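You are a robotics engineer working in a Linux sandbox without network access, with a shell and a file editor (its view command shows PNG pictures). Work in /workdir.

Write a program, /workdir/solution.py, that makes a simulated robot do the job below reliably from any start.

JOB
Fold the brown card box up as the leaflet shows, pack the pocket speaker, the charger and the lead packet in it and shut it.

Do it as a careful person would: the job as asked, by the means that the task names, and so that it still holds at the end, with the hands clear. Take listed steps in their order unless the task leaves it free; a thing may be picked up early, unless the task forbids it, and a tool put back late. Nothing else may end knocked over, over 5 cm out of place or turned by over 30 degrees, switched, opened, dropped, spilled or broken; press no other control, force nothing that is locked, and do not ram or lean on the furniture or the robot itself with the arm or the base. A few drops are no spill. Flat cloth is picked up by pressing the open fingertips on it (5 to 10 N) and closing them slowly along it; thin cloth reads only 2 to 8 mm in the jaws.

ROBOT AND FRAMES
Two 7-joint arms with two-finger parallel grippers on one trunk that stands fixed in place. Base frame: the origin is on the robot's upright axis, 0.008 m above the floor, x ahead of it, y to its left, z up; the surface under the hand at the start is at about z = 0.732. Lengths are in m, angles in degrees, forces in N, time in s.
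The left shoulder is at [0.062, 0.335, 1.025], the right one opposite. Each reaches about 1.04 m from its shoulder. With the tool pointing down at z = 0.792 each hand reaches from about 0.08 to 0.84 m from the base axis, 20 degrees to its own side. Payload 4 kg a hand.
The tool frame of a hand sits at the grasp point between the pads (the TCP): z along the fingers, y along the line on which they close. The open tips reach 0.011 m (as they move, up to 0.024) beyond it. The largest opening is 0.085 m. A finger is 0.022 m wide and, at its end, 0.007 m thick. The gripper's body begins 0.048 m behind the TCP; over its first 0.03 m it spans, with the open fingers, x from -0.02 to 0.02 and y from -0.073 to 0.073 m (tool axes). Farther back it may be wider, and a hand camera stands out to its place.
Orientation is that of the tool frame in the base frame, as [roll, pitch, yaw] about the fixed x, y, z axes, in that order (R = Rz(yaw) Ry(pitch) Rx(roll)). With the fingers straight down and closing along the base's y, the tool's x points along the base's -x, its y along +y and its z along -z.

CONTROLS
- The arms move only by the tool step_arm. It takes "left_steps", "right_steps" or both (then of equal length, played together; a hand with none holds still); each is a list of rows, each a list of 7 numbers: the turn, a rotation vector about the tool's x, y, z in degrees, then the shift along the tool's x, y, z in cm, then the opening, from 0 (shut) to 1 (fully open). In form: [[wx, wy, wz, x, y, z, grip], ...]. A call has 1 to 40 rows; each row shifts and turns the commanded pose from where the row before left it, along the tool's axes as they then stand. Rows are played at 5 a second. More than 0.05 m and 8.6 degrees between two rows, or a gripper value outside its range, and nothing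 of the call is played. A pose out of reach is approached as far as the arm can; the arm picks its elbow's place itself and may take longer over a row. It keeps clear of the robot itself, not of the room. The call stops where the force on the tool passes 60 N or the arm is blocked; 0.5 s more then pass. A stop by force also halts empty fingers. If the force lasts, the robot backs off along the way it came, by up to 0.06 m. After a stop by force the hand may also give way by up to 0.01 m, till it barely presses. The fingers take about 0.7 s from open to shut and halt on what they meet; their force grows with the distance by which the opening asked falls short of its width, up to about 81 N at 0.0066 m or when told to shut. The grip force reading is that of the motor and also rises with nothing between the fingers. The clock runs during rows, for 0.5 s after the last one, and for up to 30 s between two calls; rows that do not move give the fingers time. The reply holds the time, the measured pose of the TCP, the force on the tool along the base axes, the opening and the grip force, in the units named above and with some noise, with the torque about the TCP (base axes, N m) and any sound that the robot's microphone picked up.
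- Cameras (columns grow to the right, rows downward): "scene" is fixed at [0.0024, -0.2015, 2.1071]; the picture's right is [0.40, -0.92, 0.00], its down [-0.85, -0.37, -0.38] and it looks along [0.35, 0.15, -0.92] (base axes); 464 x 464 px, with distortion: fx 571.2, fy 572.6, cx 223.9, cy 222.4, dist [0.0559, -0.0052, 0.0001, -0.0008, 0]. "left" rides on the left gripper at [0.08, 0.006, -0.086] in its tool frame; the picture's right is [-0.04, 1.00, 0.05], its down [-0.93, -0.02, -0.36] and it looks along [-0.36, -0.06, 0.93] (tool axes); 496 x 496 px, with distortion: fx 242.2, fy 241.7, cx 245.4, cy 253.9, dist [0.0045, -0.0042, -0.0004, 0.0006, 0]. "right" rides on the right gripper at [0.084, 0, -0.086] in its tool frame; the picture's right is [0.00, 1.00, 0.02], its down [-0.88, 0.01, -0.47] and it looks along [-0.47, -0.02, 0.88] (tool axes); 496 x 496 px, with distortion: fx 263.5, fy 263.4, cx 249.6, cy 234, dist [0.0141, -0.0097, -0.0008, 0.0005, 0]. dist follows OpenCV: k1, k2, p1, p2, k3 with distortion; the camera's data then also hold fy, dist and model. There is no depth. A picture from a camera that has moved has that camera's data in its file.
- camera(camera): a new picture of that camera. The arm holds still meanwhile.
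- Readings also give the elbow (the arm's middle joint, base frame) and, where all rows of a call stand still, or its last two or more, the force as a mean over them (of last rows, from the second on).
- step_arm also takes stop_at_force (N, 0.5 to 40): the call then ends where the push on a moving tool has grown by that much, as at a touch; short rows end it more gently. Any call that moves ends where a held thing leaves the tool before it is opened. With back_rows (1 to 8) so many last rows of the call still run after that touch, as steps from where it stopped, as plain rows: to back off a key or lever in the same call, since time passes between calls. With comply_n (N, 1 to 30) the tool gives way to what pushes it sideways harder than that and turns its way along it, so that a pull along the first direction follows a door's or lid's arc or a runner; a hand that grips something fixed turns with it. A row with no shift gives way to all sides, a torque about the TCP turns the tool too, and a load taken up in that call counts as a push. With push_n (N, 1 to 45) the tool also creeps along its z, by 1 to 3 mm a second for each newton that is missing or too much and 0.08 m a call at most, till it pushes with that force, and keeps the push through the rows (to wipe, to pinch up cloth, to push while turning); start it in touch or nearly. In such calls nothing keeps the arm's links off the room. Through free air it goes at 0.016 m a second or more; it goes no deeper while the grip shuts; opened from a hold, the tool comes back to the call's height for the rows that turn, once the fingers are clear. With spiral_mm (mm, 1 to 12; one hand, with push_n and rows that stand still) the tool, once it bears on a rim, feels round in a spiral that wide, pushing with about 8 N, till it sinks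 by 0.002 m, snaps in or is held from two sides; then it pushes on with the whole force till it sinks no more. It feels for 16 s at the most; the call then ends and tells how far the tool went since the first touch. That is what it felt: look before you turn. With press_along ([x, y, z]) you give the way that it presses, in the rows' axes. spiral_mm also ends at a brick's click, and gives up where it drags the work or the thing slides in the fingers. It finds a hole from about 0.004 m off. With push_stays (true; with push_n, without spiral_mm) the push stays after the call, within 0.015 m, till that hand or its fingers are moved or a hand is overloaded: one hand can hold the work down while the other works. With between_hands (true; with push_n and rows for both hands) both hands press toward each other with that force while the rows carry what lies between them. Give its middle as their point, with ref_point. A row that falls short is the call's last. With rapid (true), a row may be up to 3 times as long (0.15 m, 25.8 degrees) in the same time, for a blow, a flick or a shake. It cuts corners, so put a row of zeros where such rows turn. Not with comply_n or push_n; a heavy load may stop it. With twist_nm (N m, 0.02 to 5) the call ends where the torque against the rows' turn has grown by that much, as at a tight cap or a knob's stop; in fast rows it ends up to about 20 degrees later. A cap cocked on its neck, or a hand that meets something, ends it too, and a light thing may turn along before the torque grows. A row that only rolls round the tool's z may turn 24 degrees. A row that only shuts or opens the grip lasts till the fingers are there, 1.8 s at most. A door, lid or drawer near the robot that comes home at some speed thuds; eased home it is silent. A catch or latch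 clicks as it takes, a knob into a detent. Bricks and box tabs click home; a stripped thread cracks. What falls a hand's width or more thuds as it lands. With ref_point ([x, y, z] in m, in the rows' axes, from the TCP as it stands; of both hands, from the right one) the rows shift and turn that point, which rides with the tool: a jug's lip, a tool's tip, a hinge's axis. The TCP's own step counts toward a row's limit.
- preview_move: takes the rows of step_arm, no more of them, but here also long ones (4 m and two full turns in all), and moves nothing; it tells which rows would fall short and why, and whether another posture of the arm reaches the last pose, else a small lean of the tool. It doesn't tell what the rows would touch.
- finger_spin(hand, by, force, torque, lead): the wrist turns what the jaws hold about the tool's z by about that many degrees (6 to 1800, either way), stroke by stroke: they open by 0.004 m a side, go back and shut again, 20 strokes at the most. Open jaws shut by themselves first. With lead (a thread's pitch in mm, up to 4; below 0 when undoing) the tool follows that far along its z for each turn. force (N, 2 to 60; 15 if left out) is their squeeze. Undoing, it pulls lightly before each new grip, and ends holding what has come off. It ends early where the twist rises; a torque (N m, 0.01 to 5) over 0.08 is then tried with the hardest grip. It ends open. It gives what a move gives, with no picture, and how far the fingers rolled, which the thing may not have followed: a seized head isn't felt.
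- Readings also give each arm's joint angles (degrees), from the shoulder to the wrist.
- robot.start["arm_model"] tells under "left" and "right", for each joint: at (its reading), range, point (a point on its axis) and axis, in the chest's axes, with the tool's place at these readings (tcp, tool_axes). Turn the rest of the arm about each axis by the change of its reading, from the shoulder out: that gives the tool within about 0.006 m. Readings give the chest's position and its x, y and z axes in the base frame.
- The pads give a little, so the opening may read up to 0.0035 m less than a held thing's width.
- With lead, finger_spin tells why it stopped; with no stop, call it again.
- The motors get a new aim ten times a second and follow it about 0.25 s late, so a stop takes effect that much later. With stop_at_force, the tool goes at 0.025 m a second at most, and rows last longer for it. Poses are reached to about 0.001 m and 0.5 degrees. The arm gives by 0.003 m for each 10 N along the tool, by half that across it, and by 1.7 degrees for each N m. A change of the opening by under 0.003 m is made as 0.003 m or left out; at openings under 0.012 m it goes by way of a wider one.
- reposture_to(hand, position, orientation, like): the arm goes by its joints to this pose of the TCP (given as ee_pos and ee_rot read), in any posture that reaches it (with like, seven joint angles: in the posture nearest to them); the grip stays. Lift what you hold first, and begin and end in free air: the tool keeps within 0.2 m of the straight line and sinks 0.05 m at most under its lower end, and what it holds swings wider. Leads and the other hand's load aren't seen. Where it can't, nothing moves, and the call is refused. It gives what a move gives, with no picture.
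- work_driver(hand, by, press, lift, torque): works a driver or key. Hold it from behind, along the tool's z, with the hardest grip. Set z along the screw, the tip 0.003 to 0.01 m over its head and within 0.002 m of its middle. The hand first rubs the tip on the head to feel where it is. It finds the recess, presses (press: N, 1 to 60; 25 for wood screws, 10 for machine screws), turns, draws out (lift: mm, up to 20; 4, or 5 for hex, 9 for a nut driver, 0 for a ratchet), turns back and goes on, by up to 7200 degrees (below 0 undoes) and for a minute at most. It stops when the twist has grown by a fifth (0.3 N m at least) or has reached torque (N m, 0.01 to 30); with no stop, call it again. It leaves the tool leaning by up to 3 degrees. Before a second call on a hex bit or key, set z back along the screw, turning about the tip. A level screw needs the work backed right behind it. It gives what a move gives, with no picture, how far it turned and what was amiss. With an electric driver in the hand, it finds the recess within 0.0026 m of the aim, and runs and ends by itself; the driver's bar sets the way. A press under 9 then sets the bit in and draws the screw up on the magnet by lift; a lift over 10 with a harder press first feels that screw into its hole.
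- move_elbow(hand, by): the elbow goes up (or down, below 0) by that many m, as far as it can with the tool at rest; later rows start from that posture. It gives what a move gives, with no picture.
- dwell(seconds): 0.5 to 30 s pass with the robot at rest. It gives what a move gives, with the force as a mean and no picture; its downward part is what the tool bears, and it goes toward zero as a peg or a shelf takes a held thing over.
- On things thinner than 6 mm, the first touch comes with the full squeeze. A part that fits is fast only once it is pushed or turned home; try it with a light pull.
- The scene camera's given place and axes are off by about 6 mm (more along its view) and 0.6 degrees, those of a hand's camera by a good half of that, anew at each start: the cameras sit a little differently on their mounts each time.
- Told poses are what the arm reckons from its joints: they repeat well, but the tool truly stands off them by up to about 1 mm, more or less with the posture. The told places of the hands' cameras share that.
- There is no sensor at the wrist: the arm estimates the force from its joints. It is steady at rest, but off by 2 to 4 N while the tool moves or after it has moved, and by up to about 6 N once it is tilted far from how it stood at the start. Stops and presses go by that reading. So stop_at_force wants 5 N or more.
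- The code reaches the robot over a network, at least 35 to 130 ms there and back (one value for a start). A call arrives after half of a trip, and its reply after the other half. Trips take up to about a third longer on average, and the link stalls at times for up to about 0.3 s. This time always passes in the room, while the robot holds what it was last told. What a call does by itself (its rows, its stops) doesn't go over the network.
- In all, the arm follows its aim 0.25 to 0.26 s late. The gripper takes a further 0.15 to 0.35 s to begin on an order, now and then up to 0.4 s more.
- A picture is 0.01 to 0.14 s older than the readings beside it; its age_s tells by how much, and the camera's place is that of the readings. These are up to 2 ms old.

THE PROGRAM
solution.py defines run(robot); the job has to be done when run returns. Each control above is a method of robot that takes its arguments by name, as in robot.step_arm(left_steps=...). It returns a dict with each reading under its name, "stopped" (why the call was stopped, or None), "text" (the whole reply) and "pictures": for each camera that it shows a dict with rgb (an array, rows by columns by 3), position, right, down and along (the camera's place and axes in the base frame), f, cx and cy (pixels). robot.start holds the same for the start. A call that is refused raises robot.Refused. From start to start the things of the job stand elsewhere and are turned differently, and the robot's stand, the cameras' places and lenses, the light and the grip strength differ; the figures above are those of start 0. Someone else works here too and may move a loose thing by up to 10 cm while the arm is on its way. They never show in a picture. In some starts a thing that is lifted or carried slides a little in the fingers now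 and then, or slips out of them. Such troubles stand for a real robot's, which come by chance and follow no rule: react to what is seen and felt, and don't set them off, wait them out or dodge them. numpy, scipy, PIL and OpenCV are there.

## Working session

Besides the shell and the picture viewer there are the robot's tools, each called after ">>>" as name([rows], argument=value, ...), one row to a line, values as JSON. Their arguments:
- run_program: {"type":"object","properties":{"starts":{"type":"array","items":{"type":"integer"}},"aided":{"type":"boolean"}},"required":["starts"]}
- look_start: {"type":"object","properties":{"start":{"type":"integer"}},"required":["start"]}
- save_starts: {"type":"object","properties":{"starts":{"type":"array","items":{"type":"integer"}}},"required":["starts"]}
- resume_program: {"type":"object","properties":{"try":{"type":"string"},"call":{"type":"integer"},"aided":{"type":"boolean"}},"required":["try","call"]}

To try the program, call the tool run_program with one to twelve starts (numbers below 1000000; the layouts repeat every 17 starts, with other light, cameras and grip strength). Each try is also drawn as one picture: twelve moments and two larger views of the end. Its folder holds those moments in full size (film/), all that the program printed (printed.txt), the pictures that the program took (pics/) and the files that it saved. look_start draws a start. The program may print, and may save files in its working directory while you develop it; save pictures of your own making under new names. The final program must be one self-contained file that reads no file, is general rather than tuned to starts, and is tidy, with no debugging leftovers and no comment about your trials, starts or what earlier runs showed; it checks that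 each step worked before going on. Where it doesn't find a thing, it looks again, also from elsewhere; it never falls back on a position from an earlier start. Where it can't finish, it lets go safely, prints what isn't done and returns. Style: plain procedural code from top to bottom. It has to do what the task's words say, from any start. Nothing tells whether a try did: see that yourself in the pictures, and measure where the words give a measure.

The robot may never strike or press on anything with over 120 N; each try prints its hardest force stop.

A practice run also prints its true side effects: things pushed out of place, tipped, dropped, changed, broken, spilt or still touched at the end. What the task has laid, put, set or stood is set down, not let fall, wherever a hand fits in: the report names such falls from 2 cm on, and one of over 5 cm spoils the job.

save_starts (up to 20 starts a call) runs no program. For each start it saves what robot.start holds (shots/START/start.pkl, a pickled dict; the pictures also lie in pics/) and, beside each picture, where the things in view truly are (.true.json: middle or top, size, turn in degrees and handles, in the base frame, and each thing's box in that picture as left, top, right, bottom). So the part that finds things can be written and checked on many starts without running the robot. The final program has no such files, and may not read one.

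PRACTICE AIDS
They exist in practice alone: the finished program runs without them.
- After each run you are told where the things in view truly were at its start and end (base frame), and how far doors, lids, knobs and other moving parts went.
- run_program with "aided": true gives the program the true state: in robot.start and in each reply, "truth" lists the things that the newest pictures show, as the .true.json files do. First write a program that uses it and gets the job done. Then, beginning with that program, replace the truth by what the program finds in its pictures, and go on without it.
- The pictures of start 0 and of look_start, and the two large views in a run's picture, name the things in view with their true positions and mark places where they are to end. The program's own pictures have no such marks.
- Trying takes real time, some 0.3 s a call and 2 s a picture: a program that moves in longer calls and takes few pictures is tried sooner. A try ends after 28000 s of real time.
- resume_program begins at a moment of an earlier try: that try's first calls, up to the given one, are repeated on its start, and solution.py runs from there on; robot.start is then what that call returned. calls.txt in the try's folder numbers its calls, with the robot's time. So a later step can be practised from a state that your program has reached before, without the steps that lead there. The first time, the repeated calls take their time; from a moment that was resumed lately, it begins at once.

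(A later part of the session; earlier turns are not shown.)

```bash
cd /workdir && cat src/70_fold.py src/90_run.py; cat mk.py; cat dev/wrap.py
```

```text
# ---------------------------------------------------------------- bringing the blank round

def slide_blank(route):
    """Slide the flat blank along a route with the shut fingers of each hand in one of its notches."""
    def in_notch(hand, height, step=40):
        way = SIDE[hand] * facing
        point = (way * NOTCH[0], NOTCH[1])
        if room("edge", to_base((*point, 0))) < 15:
            height = max(height, 0.7)
        return spot((*point, height), pointing(90 + 90 * way), 0, step)

    def apart(hand):
        place, axes, width, step = in_notch(hand, 100)
        return vec(place[0], to_base((0, NOTCH[1], 0))[1] - 140 * SIDE[hand], place[2]), axes, width, step

    facing = -np.sign(sin((route[0][2] + route[-1][2]) / 2))
    glide({hand: [apart(hand), in_notch(hand, 60), in_notch(hand, 12, 20)] for hand in HANDS})
    move({hand: [in_notch(hand, -1.5, 4)] for hand in HANDS})
    for leg in np.array_split(route, len(route) // 12 + 1):
        if max(fingertips(hand)[2] for hand in HANDS) > CARD - 0.8:
            break
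        paths = {hand: [] for hand in HANDS}
        for pose in leg:
            set_box(*pose)
            for hand in HANDS:
                paths[hand].append(in_notch(hand, -1.5, 8))
        move(paths)
    glide({hand: [in_notch(hand, 60, 20), apart(hand)] for hand in HANDS})


def bring_blank():
    """Slide and turn the blank to where it is folded."""
    goal = plan_work_pose()
    for _ in range(8):
        inspect_box()
        if np.linalg.norm(box["at"][:2] - goal[:2]) < 15 and abs(wrap(box["yaw"] - goal[2])) < 6:
            return
        route = plan_route(goal)
        if clear_away(route):
            continue
        half_turns = np.floor(route[:, 2] / 180)
        if sin(route[0][2]) > sin(10):
            route = route[:np.argmax(half_turns != half_turns[0]) + 1]
        slide_blank(route)
    raise Trouble("the blank can't be brought round")


def prepare():
    """Measure the box and see that nothing lies where the fingers will come."""
    inspect_box()
    if clear_away([box_pose()]):
        inspect_box()


# ---------------------------------------------------------------- sides and ears

def pin_base(hand, x):
    """Waypoints that press the base down with the shut fingertips."""
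    axes = pointing(outward(hand), 25, outward(hand))
    return [spot((x, 0, 75), axes), spot((x, 0, 13.6), axes), spot((x, 0, -2.4), axes, step=5)]


def fold_side(hand):
    """Lift a side's edge, get under it and bend it well past upright, so that it stays up."""
    def pad(x, z, step=40, lean=0):
        return spot((SIDE[hand] * (86.5 + x), 0, z), pointing(outward(hand), lean, outward(hand)), 0, step, (-11, 0, 0))

    def on_edge(angle, push, lift):
        give = vec(-push * cos(angle) - lift * sin(angle), lift * cos(angle) - push * sin(angle)) / (1.15, 2.6)
        return pad(45 * cos(angle) + 1.5 * sin(angle) + give[0], 1.5 + 45 * sin(angle) - 1.5 * cos(angle) + give[1], 4)

    def on_face(angle, radius=35, gap=1.5, step=8):
        return pad(radius * cos(angle) + gap * sin(angle), 1.5 + radius * sin(angle) - gap * cos(angle), step,
                   np.clip((angle - 60) / 2, 0, 25))

    prepare()
    glide({OTHER[hand]: pin_base(OTHER[hand], 0)[:2], hand: [pad(53.5, 75), pad(53.5, 8)]})
    move({OTHER[hand]: pin_base(OTHER[hand], 0)[2:], hand: [pad(50.5, 0, 5)]})
    if box["folds"][hand + " side"] < 20:
        move({hand: [on_edge(angle, 9, min(2.5, angle / 4)) for angle in range(0, 41, 4)]})
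        wait(1)
        move({hand: [on_edge(40, 0, 0), pad(49.5, 26, 8)]})
    expect({hand + " side": 75}, range(0, 100, 15))
    move({hand: [pad(49.5, 2, 12), on_face(3, 40, 0, 4), on_face(10, 35, 0, 4)]
          + [on_face(angle) for angle in (*range(20, 121, 10), 128, 134, 137)]})
    wait(7)
    glide({hand: [on_face(angle, 37, step=12) for angle in (120, 100, 80, 60)] + [pad(28.5, 75)]})
    check_folds([hand + " side"], 60)


def fold_ears(hand):
    """Sweep the two ears of a raised side inward, well past square."""
    def on_ear(end, angle, z=16, gap=0, step=14):
        along, behind = vec(-way * sin(angle), end * cos(angle)), vec(way * cos(angle), end * sin(angle))
        finger = max(abs(behind) @ (11, 5), abs(behind) @ (8, 12))
        crease = vec(way * (91.5 if angle < 20 else 86.5), end * 53.2)
        return spot((*crease + (36 - 2 * end) * along + (1.5 + finger + gap) * behind, z), axes, 0, step)

    prepare()
    way, axes = SIDE[hand], pointing(outward(hand))
    gap = 45 * cos(box["folds"][hand + " side"] - 20) + 4
    move({OTHER[hand]: pin_base(OTHER[hand], -way * 45), hand: [spot((way * 110, 0, 80), axes)]})
    ears = {hand + " front ear": -1, hand + " back ear": 1}
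    for ear, end in ears.items():
        glide({hand: [on_ear(end, 0, 75, gap, 40), on_ear(end, 0, 16, gap, 25)]})
        expect({ear: 90}, range(0, 120, 15))
        move({hand: [on_ear(end, angle) for angle in (*range(0, 91, 15), 100, 115, 130, 145, 158)]})
        wait(6)
        glide({hand: [on_ear(end, 143, step=9), on_ear(end, 128, 30), on_ear(end, 113, 45), on_ear(end, 103, 75, step=20)]})
    check_folds(ears, 60)


# ---------------------------------------------------------------- front wall

def raise_front_wall():
    """Lift the inner wall's edge with one finger, pinch it and carry it up till the front wall stands."""
    def outer(y, z, step, lean=5):
        return spot((0, y, z), pointing(0, lean, -90), OPEN, step, (0, OPEN / 2, 0))

    def middle(y, z, width, step=8):
        return spot((0, y, z), pointing(0), width, step)

    glide({RIGHT: [outer(-163, 120, 40), outer(-163, 10, 40)]})
    expect({"wall top": 20}, range(0, 100, 15))
    move({RIGHT: [outer(-160, 0, 5), outer(-145, 0, 5)]
          + [outer(y, z, 6) for y, z in ((-142, 15), (-137, 29), (-129, 41), (-123, 45))]})
    wait(1.5)
    move({RIGHT: [outer(-166, 45, 8), outer(-166, 2, 12), outer(-144, 2, 8)]})
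    move({RIGHT: [outer(-135, 15, 6), outer(-125, 24, 6), outer(-113, 30, 6, 3), outer(-108, 24, 6, 0)]})
    move({RIGHT: [middle(-101, 24, 24, 5), middle(-101, 24, 1)]})
    check_grip(RIGHT, 1, "inner wall")
    expect({"front wall": 50}, range(0, 100, 15))
    move({RIGHT: [middle(-55 - 45.3 * cos(angle), 24 + 45.3 * sin(angle), 1) for angle in (10, 20, 30, 45, 60, 75, 90, 94)]})
    wait(4)
    glide({RIGHT: [middle(-55, 69, 1), middle(-75, 69, 48, 4), middle(-85, 110, 48, 40)]})


def roll_inner_wall():
    """Roll the inner wall over the ears with one finger, while the other sets the right side upright; pinch it home."""
    def rolling(y, z, lean, outer_x, yaw, step=8):
        axes = pointing(90 + yaw, lean, yaw)
        return spot((outer_x - OPEN * axes[0, 1], y, z), axes, OPEN, step, (0, -OPEN / 2, 0))

    def inside(x, y, z, yaw=-90, lean=0, width=OPEN, step=8):
        return spot((x, y, z), pointing(90 + yaw, lean, yaw), width, step, (0, -width / 2, 0))

    wide = 99 + 45 * cos(box["folds"]["right side"])
    glide({RIGHT: [rolling(-130, 150, 25, wide, 15, 40), rolling(-130, 62, 25, wide, 15, 25)]})
    move({RIGHT: [rolling(-85, 66, 27, wide, 15), rolling(-55, 70, 29, wide, 15), rolling(-55, 70, 29, 85, 15),
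                  rolling(-35, 68, 28, 85, 8), rolling(-15, 58, 20, 85, 0), rolling(-10, 47, 13, 85, 0)]})
    move({RIGHT: [inside(22, -10, 30, -10, 9), inside(28, -12, 20, -35, 6), inside(28, -17, 14, -60, 4),
                  inside(28, -25, 12, -90, 2)]})
    move({RIGHT: [inside(28, y, 12, width=width, step=3)
                  for y, width in ((-27, 36), (-33, 24), (-40, 17), (-45, 12), (-49, 6))]})
    check_grip(RIGHT, 3, "front wall")
    glide({RIGHT: [inside(28, -33, 12, width=40, step=5), inside(28, -33, 110, width=40, step=30)]})


def fold_front_wall():
    """Fold the front wall up and its inner wall down over the ears, with the left hand holding the left side."""
    def on_side(x, z, width, step=40):
        return spot((x, 12, z), pointing(90, 15, 90), width, step)

    prepare()
    glide({LEFT: [on_side(-92, 110, 36), on_side(-92, 20, 36, 20)], RIGHT: [spot((60, -110, 150), pointing(0), OPEN)]})
    move({LEFT: [on_side(-86.5, 20, 12, 2), on_side(-86.5, 20, 0)]})
    check_grip(LEFT, 1, "left side")
    if box["folds"]["front wall"] < 25:
        raise_front_wall()
    roll_inner_wall()
    glide({LEFT: [on_side(-86.5, 20, 30)] * 4 + [on_side(-86.5, 110, 30, 20)]})
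    walls = dict.fromkeys(("front wall", "left side", "right side"), 90)
    expect({"wall top": 80, "inner wall": 100, **{panel: 90 for panel in PANELS if "ear" in panel}})
    expect(walls, range(30, 100, 15))
    check_folds(walls, 80)
    expect(walls)


# ---------------------------------------------------------------- back wall, wings and flap

def against(point, normal, axes, gap=0, step=10):
    """A waypoint at which the shut fingertips touch a panel at a point of its middle plane, from along its normal."""
    corners = np.array([(i * x, j * y, z) for x, y, z in ((11, 4.5, 0), (11, 7, -3), (8, 13, -7))
                        for i in (1, -1) for j in (1, -1)]) @ axes.T
    depths = -corners @ normal
    contact = np.average(corners, axis=0, weights=np.exp((depths - depths.max()) / 2))
    return spot(point - contact + normal * (contact @ normal + depths.max() + CARD / 2 + gap), axes, 0, step)


def bending(crease, flat, radius, angle, axes, gap=0, step=10):
    """A waypoint behind a panel that is bent by an angle from the way it pointed flat toward the box's front."""
    flat, front = vec(*flat), vec(0, -1, 0)
    return against(vec(*crease) + radius * (flat * cos(angle) + front * sin(angle)),
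                   flat * sin(angle) - front * cos(angle), axes, gap, step)


def on_tray(tilt, point, axes, width=0, step=15):
    """A waypoint that rides on the tray while it is lifted and tipped forward."""
    return spot(vec(0, -58, 1.4 * tilt) + rot("x", tilt) @ (point + vec(0, 58, 0)), rot("x", tilt) @ axes, width, step)


def on_lid(back_wall, x, distance):
    """A point on the back wall and lid, lying in one plane, at a distance from the base."""
    return vec(x, 56.5 + distance * cos(back_wall), CARD / 2 + distance * sin(back_wall))


def lid_from_left(tilt, back_wall, x=-58, width=0, step=15):
    return on_tray(tilt, on_lid(back_wall, x, 88), rot("x", back_wall) @ pointing(90, 90, 180), width, step)


def raise_back_wall():
    """Tip the tray by its front wall so that the left hand can take the lid, and fold the back wall up."""
    def on_front_wall(tilt, width=0, z=14):
        return on_tray(tilt, vec(28, -53.2, z), pointing(0), width)

    start = box["folds"]["back wall"]
    tilt = np.clip((50 - start) / 2, 0, 20)
    glide({RIGHT: [on_front_wall(0, 36, 90), on_front_wall(0, 36)],
           LEFT: [spot((-170, 30, 170), pointing(90, 30, 180), 40), lid_from_left(tilt, start, -150, 40, 40)]})
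    move({RIGHT: [on_front_wall(0)]})
    check_grip(RIGHT, 3, "front wall")
    move({RIGHT: [on_front_wall(angle) for angle in np.linspace(0, tilt, 6)]}, holding=True)
    move({LEFT: [lid_from_left(tilt, start, width=40), lid_from_left(tilt, start)]})
    check_grip(LEFT, 1, "lid")
    expect({"back wall": 45}, range(0, 80, 8))
    shares = np.linspace(0, 1, 13)
    move({RIGHT: [on_front_wall(tilt * (1 - share ** 2)) for share in shares],
          LEFT: [lid_from_left(tilt * (1 - share ** 2), start + (90 - start) * share) for share in shares]}, holding=True)
    wait(3)
    glide({RIGHT: [on_front_wall(0, 34)] * 3 + [on_front_wall(0, 34, 84)]})


def fold_wing(hand):
    """Sweep a wing of the upright lid forward and nearly flat onto the lid."""
    def on_wing(angle, gap=0, step=10):
        return bending((way * 81.9, 56.5, 112), (way, 0, 0), 27, angle, axes, gap, step)

    way = SIDE[hand]
    axes = rot("x", 12) @ pointing(90, 35, 0) if hand == RIGHT else rot("z", 12) @ pointing(90, 65, 180)
    glide({hand: [spot((way * 165, 0, 112), axes)] * (hand == RIGHT) + [spot((way * 165, 95, 112), axes), on_wing(0, 14, 25)]})
    expect({hand + " wing": 90}, range(0, 120, 15))
    move({hand: [on_wing(angle) for angle in range(0, 166, 15)]})
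    wait(6)
    glide({hand: [on_wing(140, 3), on_wing(110, 5), on_wing(80, 10), spot((way * 150, 20, 130), axes)]})


def on_flap(back_wall, lean, depth=10, width=0, step=12):
    """The right hand's grip on the flap, the fingertips at a depth short of its crease."""
    return spot(on_lid(back_wall, 35, 148.2), pointing(0, lean, -90), width, step, (0, 0, depth))


def hand_lid_over():
    """The right hand takes the upright lid from above and the left hand lets go of it."""
    glide({RIGHT: [spot((140, 40, 210), pointing(50, 15), 40), on_flap(90, 0, 65, 40, 30), on_flap(90, 0, -22.7, 40, 30)]})
    move({RIGHT: [on_flap(90, 0, -22.7)]})
    check_grip(RIGHT, 1, "lid")
    glide({LEFT: [lid_from_left(0, 90, width=30)] * 3 + [lid_from_left(0, 90, -150, 30, 30)]})


def fold_flap():
    """Pinch the flap and lay the lid back under it, with the left hand holding the front wall."""
    def on_front_wall(z, width, y=-55):
        return spot((-40, y, z), pointing(180, 15, 180), width)

    glide({LEFT: [spot((-120, -50, 130), pointing(160, 30, 180), 36), on_front_wall(90, 36, -60), on_front_wall(18, 36, -60)]})
    move({LEFT: [on_front_wall(18, 0, -60), on_front_wall(18, 0)]})
    check_grip(LEFT, 3, "front wall")
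    move({RIGHT: [on_flap(90, 0, -22, 7)] * 3 + [on_flap(90, 0, width=7), on_flap(90, 0)]})
    check_grip(RIGHT, 1, "flap")
    expect({"back wall": 28}, range(0, 80, 8))
    expect({"flap": 68}, range(0, 120, 10))
    move({RIGHT: [on_flap(90 - 80 * share, 38 * share) for share in np.linspace(0, 1, 12)]}, holding=True)
    wait(5)
    move({RIGHT: [on_flap(10 + 55 * share, 38 + 2 * share) for share in np.linspace(0, 1, 8)]}, holding=True)
    wait(3)
    glide({RIGHT: [on_flap(55, 35), on_flap(55, 35, width=30), on_flap(55, 35, 70, 30, 25)]})
    glide({LEFT: [on_front_wall(18, 36)] * 3 + [on_front_wall(100, 36)]})


def fold_lid():
    """Fold the back wall up, then the lid's two wings and its flap."""
    prepare()
    raise_back_wall()
    fold_wing(RIGHT)
    hand_lid_over()
    fold_wing(LEFT)
    fold_flap()
    check_folds(["left wing", "right wing", "flap"], 50)


# ---------------------------------------------------------------- shutting

PUSHER = pointing(-90, 20, 180)


def behind_lid(angle, gap=0, step=12):
    """The left fingertips on the outside of the lid, when it is folded forward by an angle."""
    if angle <= 75:
        return bending((0, 56.5, 46.6), (0, 0, 1), 80, angle, PUSHER, gap, step)
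    return spot((0, 67.5 - 80 * sin(angle), 49.5 + 80 * cos(angle) + gap), PUSHER, 0, step)


def before_flap(lid, flap, gap=0, step=8):
    """The right fingertips on the outside of the flap, at given angles of the lid and the flap."""
    crease = (25, 58 - 103.1 * sin(lid), 46.6 + 103.1 * cos(lid))
    return bending(crease, (0, 0, 1), 27, lid + flap, rot("x", 8) @ pointing(90, 28), gap, step)


def swing_lid():
    """Push the lid up and most of the way over, with the right hand pressing on a front corner."""
    def on_corner(z, step=40):
        return spot((88, -47, z), pointing(0, 22), 0, step)

    def behind_edge(angle, gap=0, rise=0, step=14):
        return spot(on_lid(angle, 0, 148) + (0, 13 + gap, rise - 22), PUSHER, 0, step)

    start = box["folds"]["back wall"]
    glide({RIGHT: [on_corner(130), on_corner(58)],
           LEFT: [spot((-130, 80, 200), PUSHER), behind_edge(start, 18, 100, 40), behind_edge(start, 18, 5, 30)]})
    move({RIGHT: [on_corner(39, 4)]})
    if fingertips(RIGHT)[2] < 43:
        raise Trouble("the right hand has missed the corner")
    move({LEFT: [behind_edge(angle, -5 * (angle < 55)) for angle in np.linspace(start, 90, 9)]})
    move({LEFT: [behind_lid(angle) for angle in (10, 20, 30, 40, 50, 60, 65)]})


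def tuck_flap():
    """Bend the flap in behind the front wall, with the left hand as a stop behind the box."""
    def behind_box(y, z, step=30):
        return spot((15, y + 11, z), PUSHER, 0, step)

    glide({RIGHT: [spot((98, -55, 68), pointing(0, 22), 0, 8), spot((110, -85, 90), pointing(45, 25)),
                   before_flap(64, 68, 14, 30)]})
    move({RIGHT: [before_flap(64, 76, 0, 4), before_flap(64, 86, 0, 4)]})
    move({LEFT: [behind_lid(65, 15), behind_box(70, 100), behind_box(70, 30), behind_box(58, 30, 4)]})
    for lid, flap in ((64, 100), (65, 110), (68, 112), (73, 110)):
        move({RIGHT: [before_flap(lid, flap)]})
    move({LEFT: [behind_box(70, 34, 6), behind_box(70, 100), behind_lid(70, 20, 30), behind_lid(75, 0, 5)]})
    glide({RIGHT: [shifted(aim[RIGHT], (0, -20, 3), 4), shifted(aim[RIGHT], (120, -20, 50))]})


def shut_box():
    inspect_box()
    swing_lid()
    tuck_flap()
    move({LEFT: [behind_lid(angle, 0, 4) for angle in (80, 85, 90)]})
    wait(6)
    glide({LEFT: [behind_lid(90, 20, 3)]})
    expect({"back wall": 88, "lid": 92, "flap": 88, "left wing": 90, "right wing": 90})
    wait(3)
    inspect_box()


# ---------------------------------------------------------------- the job

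JOB = [
    ("finding the box", survey),
    ("bringing the box round", bring_blank),
    ("folding the right side", fold_side, RIGHT),
    ("folding the left side", fold_side, LEFT),
    ("folding the right ears", fold_ears, RIGHT),
    ("folding the left ears", fold_ears, LEFT),
    ("folding and locking the front wall", fold_front_wall),
    ("folding the back wall, the wings and the flap", fold_lid),
    *[(f"packing the {name}", pack, name) for name in THINGS],
    ("shutting the box", shut_box),
]


def begin(robot):
    for state in (reading, table, things):
        state.clear()
    link["robot"] = robot
    reading.update(robot.start)
    box.update(at=vec(0, 0, 740), yaw=0.0, folds=dict.fromkeys(PANELS, 0.0), loose={})
    for hand in HANDS:
        aim[hand] = tool_pose(hand)
        eyes[hand] = {"gain": None, "error": np.zeros(6)}


def run(robot):
    begin(robot)
    for index, (_, step, *arguments) in enumerate(JOB):
        try:
            persist(step, *arguments)
        except Trouble as trouble:
            print(f"Stopped, as {trouble}. Not done:", ", ".join(task[0] for task in JOB[index:]))
            with contextlib.suppress(Trouble):
                let_go()
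            return
    print("The box is folded, packed and shut.")
import sys,glob,pickle,base64,zlib
# usage: mk.py final | [cheat] [last=N] [from=RUN:STEP] [extra=file]
src=''.join(open(f).read() for f in sorted(glob.glob('/workdir/src/*.py')))
A=dict((a.split('=')+[1])[:2] for a in sys.argv[1:])
if 'final' not in A:
    res,first=None,0
    if 'from' in A:
        r,first=A['from'].split(':'); first=int(first); D=pickle.load(open(glob.glob(f'/workdir/runs/{r}*/dev.pkl')[0],'rb'))
        S=[s for s in D['states'] if s['step']==first][0]; S['table']={k:v.clip(-100,127).astype('int8') for k,v in D['table'].items()}
        res=base64.b64encode(zlib.compress(pickle.dumps(S))).decode(); print('resume at call',S['call'])
    src+=f"\nCHEAT={'cheat' in A}; FIRST={first}; LAST={A.get('last')}; RESUME={res!r}\n"+open('/workdir/dev/wrap.py').read()
    if 'extra' in A: src+=open(A['extra']).read()
open('/workdir/solution.py','w').write(src); compile(src,'s','exec')


# ================= development wrapper
import pickle, copy, base64, sys, time, traceback
np.set_printoptions(suppress=True, linewidth=200, precision=1)
DEV = {"calls": 0, "truth": {}, "pics": [], "states": []}
_ask, _locate, _move, _find, _fit, _persist = ask, locate_box, move, find_things, fit_box, persist
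def _short(n): return ''.join(w[0] for w in n.upper().split()) if ' ' in n else n.upper()[:3]
def _state(): return copy.deepcopy(dict(aim=aim, eyes=eyes, box=box, things=things))
def _caller():
    f = sys._getframe(2)
    while f.f_code.co_name in ('glide', 'look', 'look_from', '<listcomp>', 'carry', 'wait'): f = f.f_back
    return f"{f.f_code.co_name}:{f.f_lineno}"
def ask(control, **kw):
    DEV["calls"] += 1
    r = _ask(control, **kw)
    for t in r.get("truth") or []: DEV["truth"][t["name"].replace("brown card box ", "").replace("lid wing", "wing").replace("lid flap", "flap")] = t
    extra = [l for l in r['text'].split('\n') if not l.startswith(('clock', 'left_', 'right_', 'chest', 'left joints', 'right joints', 'taken', 'head')) and 'as much as was asked' not in l]
    if extra: print('>>', DEV["calls"], extra)
    if control == "camera":
        p = dict(r["pictures"][kw["camera"]]); p.pop("rgb")
        DEV["pics"].append(dict(p, hand=kw["camera"], tool=tool_pose(kw["camera"]) if kw["camera"] in HANDS else None, call=DEV["calls"], tag=_caller(), step=DEV.get("step"), state=_state(), truth=dict(DEV["truth"])))
    return r
def _f(v): return ' '.join(f'{x:.0f}' for x in v)
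def _tb():
    b = DEV["truth"].get("brown card box")
    return f"err[{' '.join(f'{x:.1f}' for x in to_box(np.array(b['centre']) * 1000) - (0, 0, 1.5))} {wrap(b['yaw'] - box['yaw']):.1f}] t{b['tilt']}" if b else ''
def _tf(): return ' '.join(f"{_short(n)}{DEV['truth'][n]['now']:.0f}" for n in PANELS if n in DEV['truth'] and abs(DEV['truth'][n].get('now', 0)) > 0.5)
def move(paths, **kw):
    tag = _caller()
    try: return _move(paths, **kw)
    finally:
        s = f". {DEV['calls']} {reading['clock']:.0f} {tag}"
        for h in paths:
            R = rot('z', -box['yaw'])
            s += f" {h[0].upper()}[{_f(fingertips(h))}] e[{_f(R @ (aim[h][0] - tool_pose(h)[0]))}] F[{_f(R @ np.array(reading[h + '_force']))}] w{opening(h):.1f}/{reading[h + '_grasp_force']:.0f}"
        print(s, '|', _tf(), _tb())
def fit_box(*a, **k):
    DEV["share"] = _fit(*a, **k); DEV.setdefault("shares", []).append(round(float(DEV["share"]), 2)); return DEV["share"]
def locate_box(views):
    DEV["shares"] = []; t = time.process_time(); ok = _locate(views); T = DEV["truth"]
    print(f"LOC {DEV['calls']} {DEV['shares']} {_f(box_pose())} {_tb()}", ' '.join(f"{_short(n)}{box['folds'][n]:.0f}" + (f"/{T[n]['now']:.0f}" if n in T else '') for n in PANELS if n in box['loose'] or n in T and abs(T[n]['now'] - box['folds'][n]) > 11), f"{time.process_time() - t:.1f}s")
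    if CHEAT and "brown card box" in T:
        b = T["brown card box"]
        if not ok or np.linalg.norm(to_box(np.array(b['centre']) * 1000)[:2]) > 4: set_box(b['centre'][0] * 1000, b['centre'][1] * 1000, b['yaw']); print('CHEAT pose')
        for n in box["loose"]:
            if n in T and abs(T[n]['now'] - box['folds'][n]) > 12: box['folds'][n] = T[n]['now']; print('CHEAT', n)
        return True
    return ok
def find_things(*a):
    F = _find(*a); s = f"THG {DEV['calls']}"
    for n, x in F.items():
        T = DEV["truth"].get(n); s += f" | {n[:3]} {_f(x['at'])} {x['width']:.0f}x{x['length']:.0f}"
        if T: s += ' e %.1f %.1f l%.1f a%.0f' % (*(x['at'] - np.array(T['centre'][:2]) * 1000), x['length'] - T['size'][1] * 1000, 0 if x['heading'] is None else wrap(x['heading'] - T['yaw'] - 90, 0, 180))
    print(s); return F
def persist(step, *a):
    DEV["step"] = [j[1:] for j in ALL].index((step, *a))
    print(f"== step {DEV['step']} {step.__name__} {a} call {DEV['calls']} t={reading['clock']:.0f}")
    DEV["states"].append(dict(_state(), step=DEV["step"], call=DEV["calls"]))
    return _persist(step, *a)
_begin, _run, ALL = begin, run, list(JOB)
def begin(robot):
    _begin(robot)
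    if RESUME:
        import zlib
        S = pickle.loads(zlib.decompress(base64.b64decode(RESUME))); DEV["calls"] = S["call"]
        for k in ("aim", "eyes", "box", "things", "table"): globals()[k].update(S[k])
        for k in table: table[k] = table[k].astype(float)
def run(robot):
    JOB[:] = ALL[FIRST:LAST]
    try: _run(robot)
    except Exception: print(traceback.format_exc())
    finally:
        pickle.dump(dict(DEV, table=table), open("dev.pkl", "wb"))
        print("END", DEV['calls'], f"t={reading['clock']:.0f}", _tf(), _tb()); print(' ' * 3000)
```

```bash
cd /workdir && ls runs | tail -5; cat log.sh; grep -n "step 9" -A 40 runs/040*1*/printed.txt | cut -c1-230 | head -70
```

```text
040_start5
040_start8
041_start10
041_start14
041_start5
# log.sh RUNPREFIX [pattern] : compact log
for P in /workdir/runs/$1*; do echo "### $(basename $P)"; grep -E "${2:-^[^. ]}" $P/printed.txt | cut -c1-${3:-200}; done; date
282:== step 9 pack ('charger',) call 302 t=614
283-. 303 616 inspect_box:796 L[-110 32 190] e[0 -0 0] F[-1 -4 0] w85.0/0 R[110 28 189] e[0 0 1] F[-1 1 2] w85.0/0 | FW90 WT76 IW103 BW28 FLA68 RS37 RFE118 RBE85 RW89 LS88 LFE90 LBE89 LW91 err[0.8 -0.6 -0.5 -0.1] t0
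284-LOC 305 [0.79] 534 137 271 err[1.1 -0.4 -0.5 -0.1] t0 WT90/76 IW90/103 BW28/28 FLA71/68 RS90/37 RFE90/118 RW89/89 LW89/91 0.4s
285-THG 305 | lea 580 358 39x66 e 1.1 0.3 l1.8 a1 | poc 538 179 52x52 e 0.2 -0.0 l1.3 a0
286-. 306 619 hover_over:852 L[-265 -130 335] e[-0 1 -0] F[-0 -3 -3] w85.0/0 | FW90 WT76 IW103 BW28 FLA68 RS37 RFE118 RBE85 RW89 LS88 LFE90 LBE89 LW91 err[1.1 -0.4 -0.5 -0.1] t0
287-. 307 622 hover_over:855 R[415 -36 151] e[-1 1 -1] F[1 -2 -1] w85.0/0 | FW90 WT76 IW103 BW28 FLA68 RS37 RFE118 RBE85 RW89 LS88 LFE90 LBE89 LW91 err[1.1 -0.4 -0.5 -0.1] t0
288-THG 308 | cha 510 -280 34x46 e 1.0 -0.8 l1.0 a-0
289-. 309 623 hover_over:855 R[416 -33 55] e[0 0 0] F[-0 -1 2] w85.0/0 | FW90 WT76 IW103 BW28 FLA68 RS37 RFE118 RBE85 RW89 LS88 LFE90 LBE89 LW91 err[1.1 -0.4 -0.5 -0.1] t0
290-THG 310 | cha 510 -280 33x45 e 0.7 -1.1 l-0.2 a-0
291-. 311 624 pick_up:871 R[417 -33 32] e[-0 0 -0] F[-1 0 2] w58.2/0 | FW90 WT76 IW103 BW28 FLA68 RS37 RFE118 RBE85 RW89 LS88 LFE90 LBE89 LW91 err[1.1 -0.4 -0.5 -0.1] t0
292-. 312 626 pick_up:872 R[417 -33 7] e[-1 0 0] F[0 -1 4] w58.2/0 | FW90 WT76 IW103 BW28 FLA68 RS37 RFE118 RBE85 RW89 LS88 LFE90 LBE89 LW91 err[1.1 -0.4 -0.5 -0.1] t0
293-. 313 627 set_opening:286 R[417 -33 5] e[-0 0 0] F[0 -1 4] w46.4/0 | FW90 WT76 IW103 BW28 FLA68 RS37 RFE118 RBE85 RW89 LS88 LFE90 LBE89 LW91 err[1.1 -0.4 -0.5 -0.1] t0
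294-. 314 628 set_opening:286 R[417 -33 5] e[-0 0 0] F[0 -1 4] w45.4/21 | FW90 WT76 IW103 BW28 FLA68 RS37 RFE118 RBE85 RW89 LS88 LFE90 LBE89 LW91 err[1.1 -0.4 -0.5 -0.1] t0
295-. 315 630 pick_up:881 R[417 -33 38] e[-0 0 -0] F[1 -1 1] w45.4/21 | FW90 WT76 IW103 BW28 FLA68 RS37 RFE118 RBE85 RW89 LS88 LFE90 LBE89 LW91 err[1.1 -0.4 -0.5 -0.1] t0
296-. 316 634 pack:944 R[54 3 67] e[-1 0 1] F[-1 -2 4] w45.4/20 | FW90 WT76 IW103 BW28 FLA68 RS37 RFE118 RBE85 RW89 LS88 LFE90 LBE89 LW91 err[1.1 -0.4 -0.5 -0.1] t0
297-. 317 637 set_down:895 R[53 2 10] e[-0 1 0] F[-1 -1 3] w45.4/21 | FW90 WT76 IW102 BW27 FLA68 RS51 RFE126 RBE85 RW89 LS88 LFE90 LBE89 LW91 err[10.9 -9.6 -0.5 -5.1] t0
298-. 318 640 set_down:901 R[53 3 101] e[-0 0 -0] F[-1 -1 1] w53.8/0 | FW90 WT76 IW102 BW27 FLA68 RS48 RFE124 RBE85 RW89 LS88 LFE90 LBE89 LW91 err[10.9 -10.6 -0.5 -5.1] t0
299-. 319 641 raise_hands:306 R[54 2 129] e[-1 1 0] F[0 0 1] w53.8/0 | FW90 WT76 IW102 BW27 FLA68 RS48 RFE124 RBE85 RW89 LS88 LFE90 LBE89 LW91 err[10.9 -10.6 -0.5 -5.1] t0
300-. 320 643 inspect_box:796 L[-110 32 190] e[-0 -0 0] F[-1 -1 -0] w85.0/0 R[110 28 190] e[0 0 -0] F[-1 -0 1] w85.0/0 | FW90 WT76 IW102 BW27 FLA68 RS48 RFE124 RBE85 RW89 LS88 LFE90 LBE89 LW91 err[10.9 -10.6 -0.5 -5.1] t0
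301-LOC 322 [0.8] 525 127 265 err[0.7 -1.0 -0.5 0.6] t0 WT90/76 IW90/102 BW27/27 FLA70/68 RS90/48 RFE90/124 RW88/89 LW90/91 0.3s
302-THG 322 | lea 580 358 38x66 e 0.9 0.3 l1.6 a-0 | cha 538 89 27x45 e 1.0 4.7 l0.0 a-1 | poc 533 168 52x52 e 0.3 -0.6 l1.3 a0
303-the charger is not in the box; trying again
304-. 323 646 let_go:317 L[-124 29 250] e[0 0 -0] F[1 -1 -1] w85.0/0 R[96 46 250] e[-1 0 0] F[-2 0 3] w85.0/0 | FW90 WT76 IW102 BW27 FLA68 RS48 RFE124 RBE85 RW89 LS88 LFE90 LBE89 LW91 err[0.7 -1.0 -0.5 0.6] t0
305-. 324 647 inspect_box:796 L[-109 22 190] e[-0 -0 -0] F[-2 -3 0] w85.0/0 R[110 38 190] e[-1 1 0] F[0 -0 4] w85.0/0 | FW90 WT76 IW102 BW27 FLA68 RS48 RFE124 RBE85 RW89 LS88 LFE90 LBE89 LW91 err[0.7 -1.0 -0.5 0.6] t0
306-LOC 326 [0.75, 0.75] 525 127 265 err[0.9 -1.2 -0.5 0.5] t0 WT90/76 IW90/102 BW27/27 FLA70/68 RS90/48 RFE90/124 RW12/89 LW90/91 0.8s
307-CHEAT right wing
308-THG 326 | lea 580 358 38x65 e 0.7 -0.2 l1.1 a-1 | poc 533 169 52x52 e 0.4 -0.4 l1.4 a0 | cha 538 90 26x45 e 1.2 5.5 l0.0 a-1
309-. 327 651 hover_over:852 R[535 -85 335] e[0 2 -0] F[-2 -0 1] w85.0/0 | FW90 WT76 IW102 BW27 FLA68 RS48 RFE124 RBE85 RW89 LS88 LFE90 LBE89 LW91 err[0.9 -1.2 -0.5 0.5] t0
310-. 328 654 hover_over:855 L[35 16 150] e[1 -0 0] F[1 -1 -1] w85.0/0 | FW90 WT76 IW102 BW27 FLA68 RS48 RFE124 RBE85 RW89 LS88 LFE90 LBE89 LW91 err[0.9 -1.2 -0.5 0.5] t0
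311-THG 329 | poc 534 170 55x55 e 1.0 0.6 l3.6 a0 | cha 538 84 28x44 e 1.5 -0.2 l-1.5 a-1
312-. 330 656 hover_over:855 L[42 16 55] e[-0 0 -0] F[-0 -3 2] w85.0/0 | FW90 WT76 IW102 BW27 FLA68 RS48 RFE124 RBE85 RW89 LS88 LFE90 LBE89 LW91 err[0.9 -1.2 -0.5 0.5] t0
313-THG 331 | poc 534 170 57x57 e 0.7 0.7 l5.8 a0 | cha 538 82 27x42 e 1.0 -2.2 l-3.0 a-1
314-. 332 657 pick_up:871 L[44 16 32] e[-0 0 0] F[-2 -2 1] w55.0/0 | FW90 WT77 IW102 BW27 FLA68 RS48 RFE125 RBE85 RW89 LS88 LFE90 LBE89 LW91 err[0.9 -1.2 -0.5 0.5] t0
315-. 333 658 pick_up:872 L[44 16 6] e[-0 -0 1] F[1 -2 1] w55.0/0 | FW90 WT77 IW102 BW27 FLA68 RS52 RFE127 RBE85 RW89 LS88 LFE90 LBE89 LW91 err[4.0 -2.9 -0.5 -1.5] t0
316-. 334 660 set_opening:286 L[44 16 5] e[-0 -0 0] F[1 -2 1] w45.4/20 | FW90 WT77 IW102 BW27 FLA68 RS52 RFE127 RBE85 RW89 LS88 LFE90 LBE89 LW91 err[4.0 -2.9 -0.5 -1.5] t0
317-. 335 661 pick_up:881 L[45 16 38] e[-1 -0 0] F[1 -2 -2] w45.4/20 | FW90 WT77 IW102 BW27 FLA68 RS52 RFE127 RBE85 RW89 LS88 LFE90 LBE89 LW91 err[4.0 -2.9 -0.5 -1.5] t0
318-. 336 662 pack:944 L[53 3 68] e[0 -0 -0] F[-1 0 0] w45.4/19 | FW90 WT77 IW102 BW27 FLA68 RS52 RFE127 RBE85 RW89 LS88 LFE90 LBE89 LW91 err[4.0 -2.9 -0.5 -1.5] t0
319-. 337 665 set_down:895 L[53 3 10] e[0 0 0] F[-1 -2 2] w45.4/20 | FW90 WT77 IW102 BW27 FLA68 RS52 RFE127 RBE85 RW89 LS88 LFE90 LBE89 LW91 err[9.7 -11.5 -0.5 -5.5] t0
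320-. 338 668 set_down:901 L[53 3 100] e[0 -0 0] F[-1 -2 -3] w53.8/0 | FW90 WT77 IW102 BW26 FLA68 RS48 RFE125 RBE85 RW89 LS88 LFE90 LBE89 LW91 err[10.7 -11.4 -0.5 -5.5] t0
321-. 339 669 raise_hands:306 L[53 3 131] e[-0 0 -1] F[1 -2 0] w53.8/0 | FW90 WT77 IW102 BW26 FLA68 RS48 RFE125 RBE85 RW89 LS88 LFE90 LBE89 LW91 err[10.7 -11.4 -0.5 -5.5] t0
322-. 340 672 inspect_box:796 L[-109 22 189] e[-0 -0 0] F[0 -3 -0] w82.9/0 R[110 40 189] e[0 -1 1] F[-0 -0 2] w85.0/1 | FW90 WT77 IW102 BW26 FLA68 RS48 RFE125 RBE85 RW89 LS88 LFE90 LBE89 LW91 err[10.7 -11.4 -0.5 -5.5] t0
```

```bash
cd /workdir && python3 mk.py cheat
```

```text
(no output)
```

>>> run_program(starts=[1,5,7,8], aided=true)

```text
start 1: the program ran to its end; ended at 600 s after 303 calls; force stops 0; side effects: none; picture: runs/042_start1/film.png
truly, at the start (base frame, m): brown card box middle [0.501, -0.023, 0.75], turned -72.0 degrees; pocket speaker middle [0.687, 0.281, 0.759], turned -144.0 degrees; brown card box inside top [0.503, -0.022, 0.752], turned -72.0 degrees; charger middle [0.509, -0.279, 0.759], turned -149.0 degrees; lead packet middle [0.613, 0.22, 0.759], turned 75.0 degrees; brown card box right front ear middle [0.457, -0.152, 0.75], turned to -0.0 degrees (shut 90.0, open 0.0); brown card box right side middle [0.535, -0.127, 0.75], turned to 0.0 degrees (shut 90.0, open 0.0); brown card box right back ear middle [0.609, -0.102, 0.75], turned to 0.0 degrees (shut 90.0, open 0.0); brown card box front wall middle [0.426, -0.047, 0.75], turned to -0.0 degrees (shut 90.0, open 0.0); brown card box wall top middle [0.401, -0.055, 0.75], turned to -0.0 degrees (shut 90.0, open 0.0); brown card box inner wall middle [0.377, -0.063, 0.75], turned to -0.0 degrees (shut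 90.0, open 0.0); brown card box back wall middle [0.576, 0.001, 0.75], turned to -0.0 degrees (shut 90.0, open 0.0); brown card box right lid wing middle [0.679, -0.068, 0.75], turned to 0.0 degrees (shut 90.0, open 0.0); leaflet middle [0.766, -0.371, 0.882], turned -87.0 degrees; brown card box lid middle [0.647, 0.024, 0.75], turned to -0.0 degrees (shut 90.0, open 0.0); brown card box left back ear middle [0.542, 0.105, 0.75], turned to 0.0 degrees (shut 90.0, open 0.0)
truly, at the end (base frame, m): brown card box middle [0.499, 0.089, 0.75], turned -85.0 degrees; brown card box right lid wing middle [0.511, 0.008, 0.779], turned to 89.6 degrees (shut 90.0, open 0.0); brown card box left lid wing middle [0.496, 0.171, 0.779], turned to 90.5 degrees (shut 90.0, open 0.0); brown card box right side middle [0.507, 0.003, 0.773], turned to 89.2 degrees (shut 90.0, open 0.0); brown card box left side middle [0.491, 0.175, 0.773], turned to 89.2 degrees (shut 90.0, open 0.0); brown card box lid middle [0.506, 0.09, 0.795], turned to 93.2 degrees (shut 90.0, open 0.0); brown card box wall top middle [0.446, 0.084, 0.796], turned to 80.5 degrees (shut 90.0, open 0.0); brown card box back wall middle [0.556, 0.094, 0.773], turned to 87.2 degrees (shut 90.0, open 0.0); brown card box lid flap middle [0.454, 0.085, 0.776], turned to 86.3 degrees (shut 90.0, open 0.0); brown card box inner wall middle [0.449, 0.085, 0.774], turned to 98.4 degrees (shut 90.0, open 0.0); brown card box front wall middle [0.442, 0.084, 0.773], turned to 89.4 degrees (shut 90.0, open 0.0); leaflet middle [0.766, -0.371, 0.882], turned -87.0 degrees
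truly, parts that move: brown card box right front ear turns from 90 (shut) to 0 (open) degrees: -0 at the start, -1.1 to 153.6 on the way, 89.6 at the end; brown card box right side turns from 90 (shut) to 0 (open) degrees: 0 at the start, 0 to 134.8 on the way, 89.2 at the end; brown card box right back ear turns from 90 (shut) to 0 (open) degrees: 0 at the start, -1.1 to 150.7 on the way, 89.5 at the end; brown card box front wall turns from 90 (shut) to 0 (open) degrees: -0 at the start, -0 to 90.6 on the way, 89.4 at the end; brown card box wall top turns from 90 (shut) to 0 (open) degrees: -0 at the start, -0 to 98.3 on the way, 80.5 at the end; brown card box inner wall turns from 90 (shut) to 0 (open) degrees: -0 at the start, -7.8 to 109.2 on the way, 98.4 at the end; brown card box back wall turns from 90 (shut) to 0 (open) degrees: -0 at the start, -0.4 to 90.5 on the way, 87.2 at the end; brown card box right lid wing turns from 90 (shut) to 0 (open) degrees: 0 at the start, 0 to 154.5 on the way, 89.6 at the end

start 5: the program ran to its end; ended at 679 s after 350 calls; force stops 0; side effects: none; picture: runs/042_start5/film.png
truly, at the start (base frame, m): brown card box middle [0.541, -0.096, 0.735], turned 100.0 degrees; pocket speaker middle [0.643, 0.076, 0.743], turned 144.0 degrees; brown card box inside top [0.54, -0.096, 0.736], turned 100.0 degrees; charger middle [0.464, 0.148, 0.743], turned -159.0 degrees; lead packet middle [0.326, -0.302, 0.743], turned -171.0 degrees; brown card box left back ear middle [0.483, -0.217, 0.735], turned to 0.0 degrees (shut 90.0, open 0.0); brown card box left lid wing middle [0.405, -0.219, 0.735], turned to 0.0 degrees (shut 90.0, open 0.0); brown card box right side middle [0.522,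 0.012, 0.735], turned to 0.0 degrees (shut 90.0, open 0.0); brown card box left side middle [0.56, -0.203, 0.735], turned to 0.0 degrees (shut 90.0, open 0.0); brown card box right front ear middle [0.603, 0.026, 0.735], turned to -0.0 degrees (shut 90.0, open 0.0); brown card box right back ear middle [0.445, -0.002, 0.735], turned to 0.0 degrees (shut 90.0, open 0.0); leaflet middle [0.539, -0.53, 0.866], turned -86.0 degrees; brown card box back wall middle [0.463, -0.109, 0.735], turned to -0.0 degrees (shut 90.0, open 0.0); brown card box lid middle [0.39, -0.122, 0.735], turned to -0.0 degrees (shut 90.0, open 0.0); brown card box left front ear middle [0.641, -0.189, 0.735], turned to -0.0 degrees (shut 90.0, open 0.0); brown card box lid flap middle [0.322, -0.134, 0.735], turned to 0.0 degrees (shut 90.0, open 0.0)
truly, at the end (base frame, m): brown card box middle [0.472, 0.019, 0.735], turned -93.0 degrees; pocket speaker middle [0.48, 0.061, 0.746], turned 111.0 degrees; brown card box inside top [0.474, 0.019, 0.736], turned -93.0 degrees; charger middle [0.473, -0.035, 0.746], turned -93.0 degrees; lead packet middle [0.478, 0.003, 0.746], turned -93.0 degrees; leaflet middle [0.539, -0.53, 0.866], turned -86.0 degrees; brown card box left lid wing middle [0.612, 0.095, 0.796], turned to 92.7 degrees (shut 90.0, open 0.0); brown card box left side middle [0.476, 0.106, 0.758], turned to 88.5 degrees (shut 90.0, open 0.0); brown card box left back ear middle [0.529, 0.079, 0.758], turned to 88.0 degrees (shut 90.0, open 0.0)
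truly, parts that move: brown card box left back ear turns from 90 (shut) to 0 (open) degrees: 0 at the start, -4 to 150.1 on the way, 88 at the end; brown card box left lid wing turns from 90 (shut) to 0 (open) degrees: 0 at the start, -0.4 to 157.9 on the way, 92.7 at the end; brown card box right side turns from 90 (shut) to 0 (open) degrees: 0 at the start, 0 to 134.7 on the way, 88.5 at the end; brown card box left side turns from 90 (shut) to 0 (open) degrees: 0 at the start, 0 to 136.3 on the way, 88.5 at the end; brown card box right front ear turns from 90 (shut) to 0 (open) degrees: -0 at the start, -0.9 to 156.6 on the way, 89.6 at the end; brown card box right back ear turns from 90 (shut) to 0 (open) degrees: 0 at the start, -0.9 to 154 on the way, 90 at the end; brown card box back wall turns from 90 (shut) to 0 (open) degrees: -0 at the start, -0.4 to 89.6 on the way, 28.1 at the end; brown card box lid turns from 90 (shut) to 0 (open) degrees: -0 at the start, -0 to 9.3 on the way, 0.6 at the end

start 7: the program ran to its end; ended at 112 s after 62 calls; force stops 0; side effects: none; picture: runs/042_start7/film.png
truly, at the start (base frame, m): brown card box middle [0.416, 0.137, 0.734], turned 104.0 degrees; pocket speaker middle [0.462, -0.221, 0.743], turned 131.0 degrees; brown card box inside top [0.414, 0.136, 0.735], turned 104.0 degrees; charger middle [0.247, 0.335, 0.742], turned -124.0 degrees; lead packet middle [0.462, 0.435, 0.741], turned 6.0 degrees; leaflet middle [0.658, -0.208, 0.865], turned -88.0 degrees; brown card box right front ear middle [0.469, 0.262, 0.734], turned to -0.0 degrees (shut 90.0, open 0.0); brown card box right side middle [0.389, 0.243, 0.734], turned to 0.0 degrees (shut 90.0, open 0.0);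 wash basket middle [0.667, -0.64, 0.772], turned -85.0 degrees; brown card box inner wall middle [0.542, 0.168, 0.734], turned to -0.0 degrees (shut 90.0, open 0.0); brown card box wall top middle [0.518, 0.162, 0.734], turned to -0.0 degrees (shut 90.0, open 0.0); brown card box front wall middle [0.492, 0.156, 0.734], turned to -0.0 degrees (shut 90.0, open 0.0)
truly, at the end (base frame, m): brown card box middle [0.416, 0.137, 0.734], turned 104.0 degrees; pocket speaker middle [0.462, -0.221, 0.743], turned 131.0 degrees; brown card box inside top [0.414, 0.136, 0.735], turned 104.0 degrees; charger middle [0.247, 0.335, 0.742], turned -124.0 degrees; lead packet middle [0.462, 0.484, 0.741], turned 6.0 degrees; brown card box right back ear middle [0.313, 0.224, 0.734], turned to 0.0 degrees (shut 90.0, open 0.0); brown card box right lid wing middle [0.241, 0.195, 0.734], turned to 0.0 degrees (shut 90.0, open 0.0); brown card box right side middle [0.389, 0.243, 0.734], turned to 0.0 degrees (shut 90.0, open 0.0); brown card box right front ear middle [0.469, 0.262, 0.734], turned to -0.0 degrees (shut 90.0, open 0.0); brown card box back wall middle [0.339, 0.118, 0.734], turned to 0.0 degrees (shut 90.0, open 0.0); brown card box lid middle [0.267, 0.1, 0.734], turned to -0.0 degrees (shut 90.0, open 0.0); brown card box lid flap middle [0.199, 0.083, 0.734], turned to -0.0 degrees (shut 90.0, open 0.0); brown card box front wall middle [0.493, 0.156, 0.734], turned to -0.0 degrees (shut 90.0, open 0.0); brown card box wall top middle [0.518, 0.162, 0.734], turned to -0.0 degrees (shut 90.0, open 0.0); brown card box left lid wing middle [0.288, 0.004, 0.734], turned to 0.0 degrees (shut 90.0, open 0.0); brown card box inner wall middle [0.542, 0.168, 0.734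], turned to -0.0 degrees (shut 90.0, open 0.0)
truly, parts that move: brown card box right front ear turns from 90 (shut) to 0 (open) degrees: -0 at the start, -0 to -0 on the way, -0 at the end; brown card box right side turns from 90 (shut) to 0 (open) degrees: 0 at the start, 0 to 0 on the way, 0 at the end; brown card box inner wall turns from 90 (shut) to 0 (open) degrees: -0 at the start, -0 to -0 on the way, -0 at the end; brown card box wall top turns from 90 (shut) to 0 (open) degrees: -0 at the start, -0 to -0 on the way, -0 at the end; brown card box front wall turns from 90 (shut) to 0 (open) degrees: -0 at the start, -0 to -0 on the way, -0 at the end; brown card box right back ear turns from 90 (shut) to 0 (open) degrees: 0 at the start, 0 to 0 on the way, 0 at the end; brown card box right lid wing turns from 90 (shut) to 0 (open) degrees: 0 at the start, 0 to 0 on the way, 0 at the end; brown card box left front ear turns from 90 (shut) to 0 (open) degrees: -0 at the start, -0 to -0 on the way, -0 at the end

start 8: the program ran to its end; ended at 199 s after 101 calls; force stops 0; side effects: none; picture: runs/042_start8/film.png
truly, at the start (base frame, m): brown card box middle [0.632, 0.033, 0.747], turned -98.0 degrees; pocket speaker middle [0.669, -0.266, 0.757], turned 41.0 degrees; brown card box inside top [0.634, 0.032, 0.749], turned -98.0 degrees; charger middle [0.6, 0.292, 0.755], turned -102.0 degrees; lead packet middle [0.738, 0.21, 0.754], turned -112.0 degrees; brown card box left front ear middle [0.565, 0.151, 0.747], turned to -0.0 degrees (shut 90.0, open 0.0); brown card box right front ear middle [0.537, -0.065, 0.747], turned to -0.0 degrees (shut 90.0, open 0.0); brown card box left side middle [0.646, 0.141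, 0.747], turned to 0.0 degrees (shut 90.0, open 0.0); brown card box right side middle [0.618, -0.076, 0.747], turned to 0.0 degrees (shut 90.0, open 0.0); brown card box inner wall middle [0.503, 0.05, 0.747], turned to 0.0 degrees (shut 90.0, open 0.0); brown card box wall top middle [0.528, 0.046, 0.747], turned to -0.0 degrees (shut 90.0, open 0.0); brown card box front wall middle [0.553, 0.043, 0.747], turned to -0.0 degrees (shut 90.0, open 0.0); brown card box right back ear middle [0.696, -0.086, 0.747], turned to 0.0 degrees (shut 90.0, open 0.0); brown card box left back ear middle [0.724, 0.13, 0.747], turned to 0.0 degrees (shut 90.0, open 0.0)
truly, at the end (base frame, m): brown card box middle [0.564, 0.081, 0.747], turned -84.0 degrees; pocket speaker middle [0.669, -0.266, 0.757], turned 41.0 degrees; brown card box inside top [0.565, 0.081, 0.749], turned -84.0 degrees; charger middle [0.6, 0.292, 0.755], turned -102.0 degrees; lead packet middle [0.685, 0.368, 0.754], turned -112.0 degrees; brown card box right side middle [0.576, -0.027, 0.748], turned to 0.6 degrees (shut 90.0, open 0.0); brown card box left back ear middle [0.63, 0.198, 0.747], turned to 0.0 degrees (shut 90.0, open 0.0); brown card box left side middle [0.552, 0.19, 0.747], turned to 0.0 degrees (shut 90.0, open 0.0); brown card box right back ear middle [0.654, -0.019, 0.748], turned to 0.0 degrees (shut 90.0, open 0.0); brown card box right front ear middle [0.494, -0.036, 0.748], turned to 0.0 degrees (shut 90.0, open 0.0); brown card box left lid wing middle [0.708, 0.196, 0.747], turned to 0.0 degrees (shut 90.0, open 0.0); brown card box back wall middle [0.642, 0.09, 0.747], turned to 0.0 degrees (shut 90.0, open 0.0); brown card box left front ear middle [0.471, 0.181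, 0.747], turned to 0.0 degrees (shut 90.0, open 0.0); brown card box right lid wing middle [0.729, 0.0, 0.747], turned to 0.0 degrees (shut 90.0, open 0.0); brown card box front wall middle [0.485, 0.072, 0.747], turned to 0.0 degrees (shut 90.0, open 0.0); brown card box lid middle [0.716, 0.098, 0.747], turned to 0.0 degrees (shut 90.0, open 0.0)
truly, parts that move: brown card box left front ear turns from 90 (shut) to 0 (open) degrees: -0 at the start, -0 to -0 on the way, 0 at the end; brown card box right front ear turns from 90 (shut) to 0 (open) degrees: -0 at the start, -0 to -0 on the way, 0 at the end; brown card box left side turns from 90 (shut) to 0 (open) degrees: 0 at the start, 0 to 0 on the way, 0 at the end; brown card box right side turns from 90 (shut) to 0 (open) degrees: 0 at the start, 0 to 1.2 on the way, 0.6 at the end; brown card box inner wall turns from 90 (shut) to 0 (open) degrees: 0 at the start, 0 to 0 on the way, -0 at the end; brown card box wall top turns from 90 (shut) to 0 (open) degrees: -0 at the start, -0 to -0 on the way, -0 at the end; brown card box front wall turns from 90 (shut) to 0 (open) degrees: -0 at the start, -0 to -0 on the way, 0 at the end; brown card box right back ear turns from 90 (shut) to 0 (open) degrees: 0 at the start, 0 to 0 on the way, 0 at the end
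```

```bash
cd /workdir && ./log.sh 042 '^(LOC|>>|==|[a-z]|St|CH|Tr|END)' 170 | grep -v "^== step" | head -120
```

```text
bash: ./log.sh: Permission denied
```

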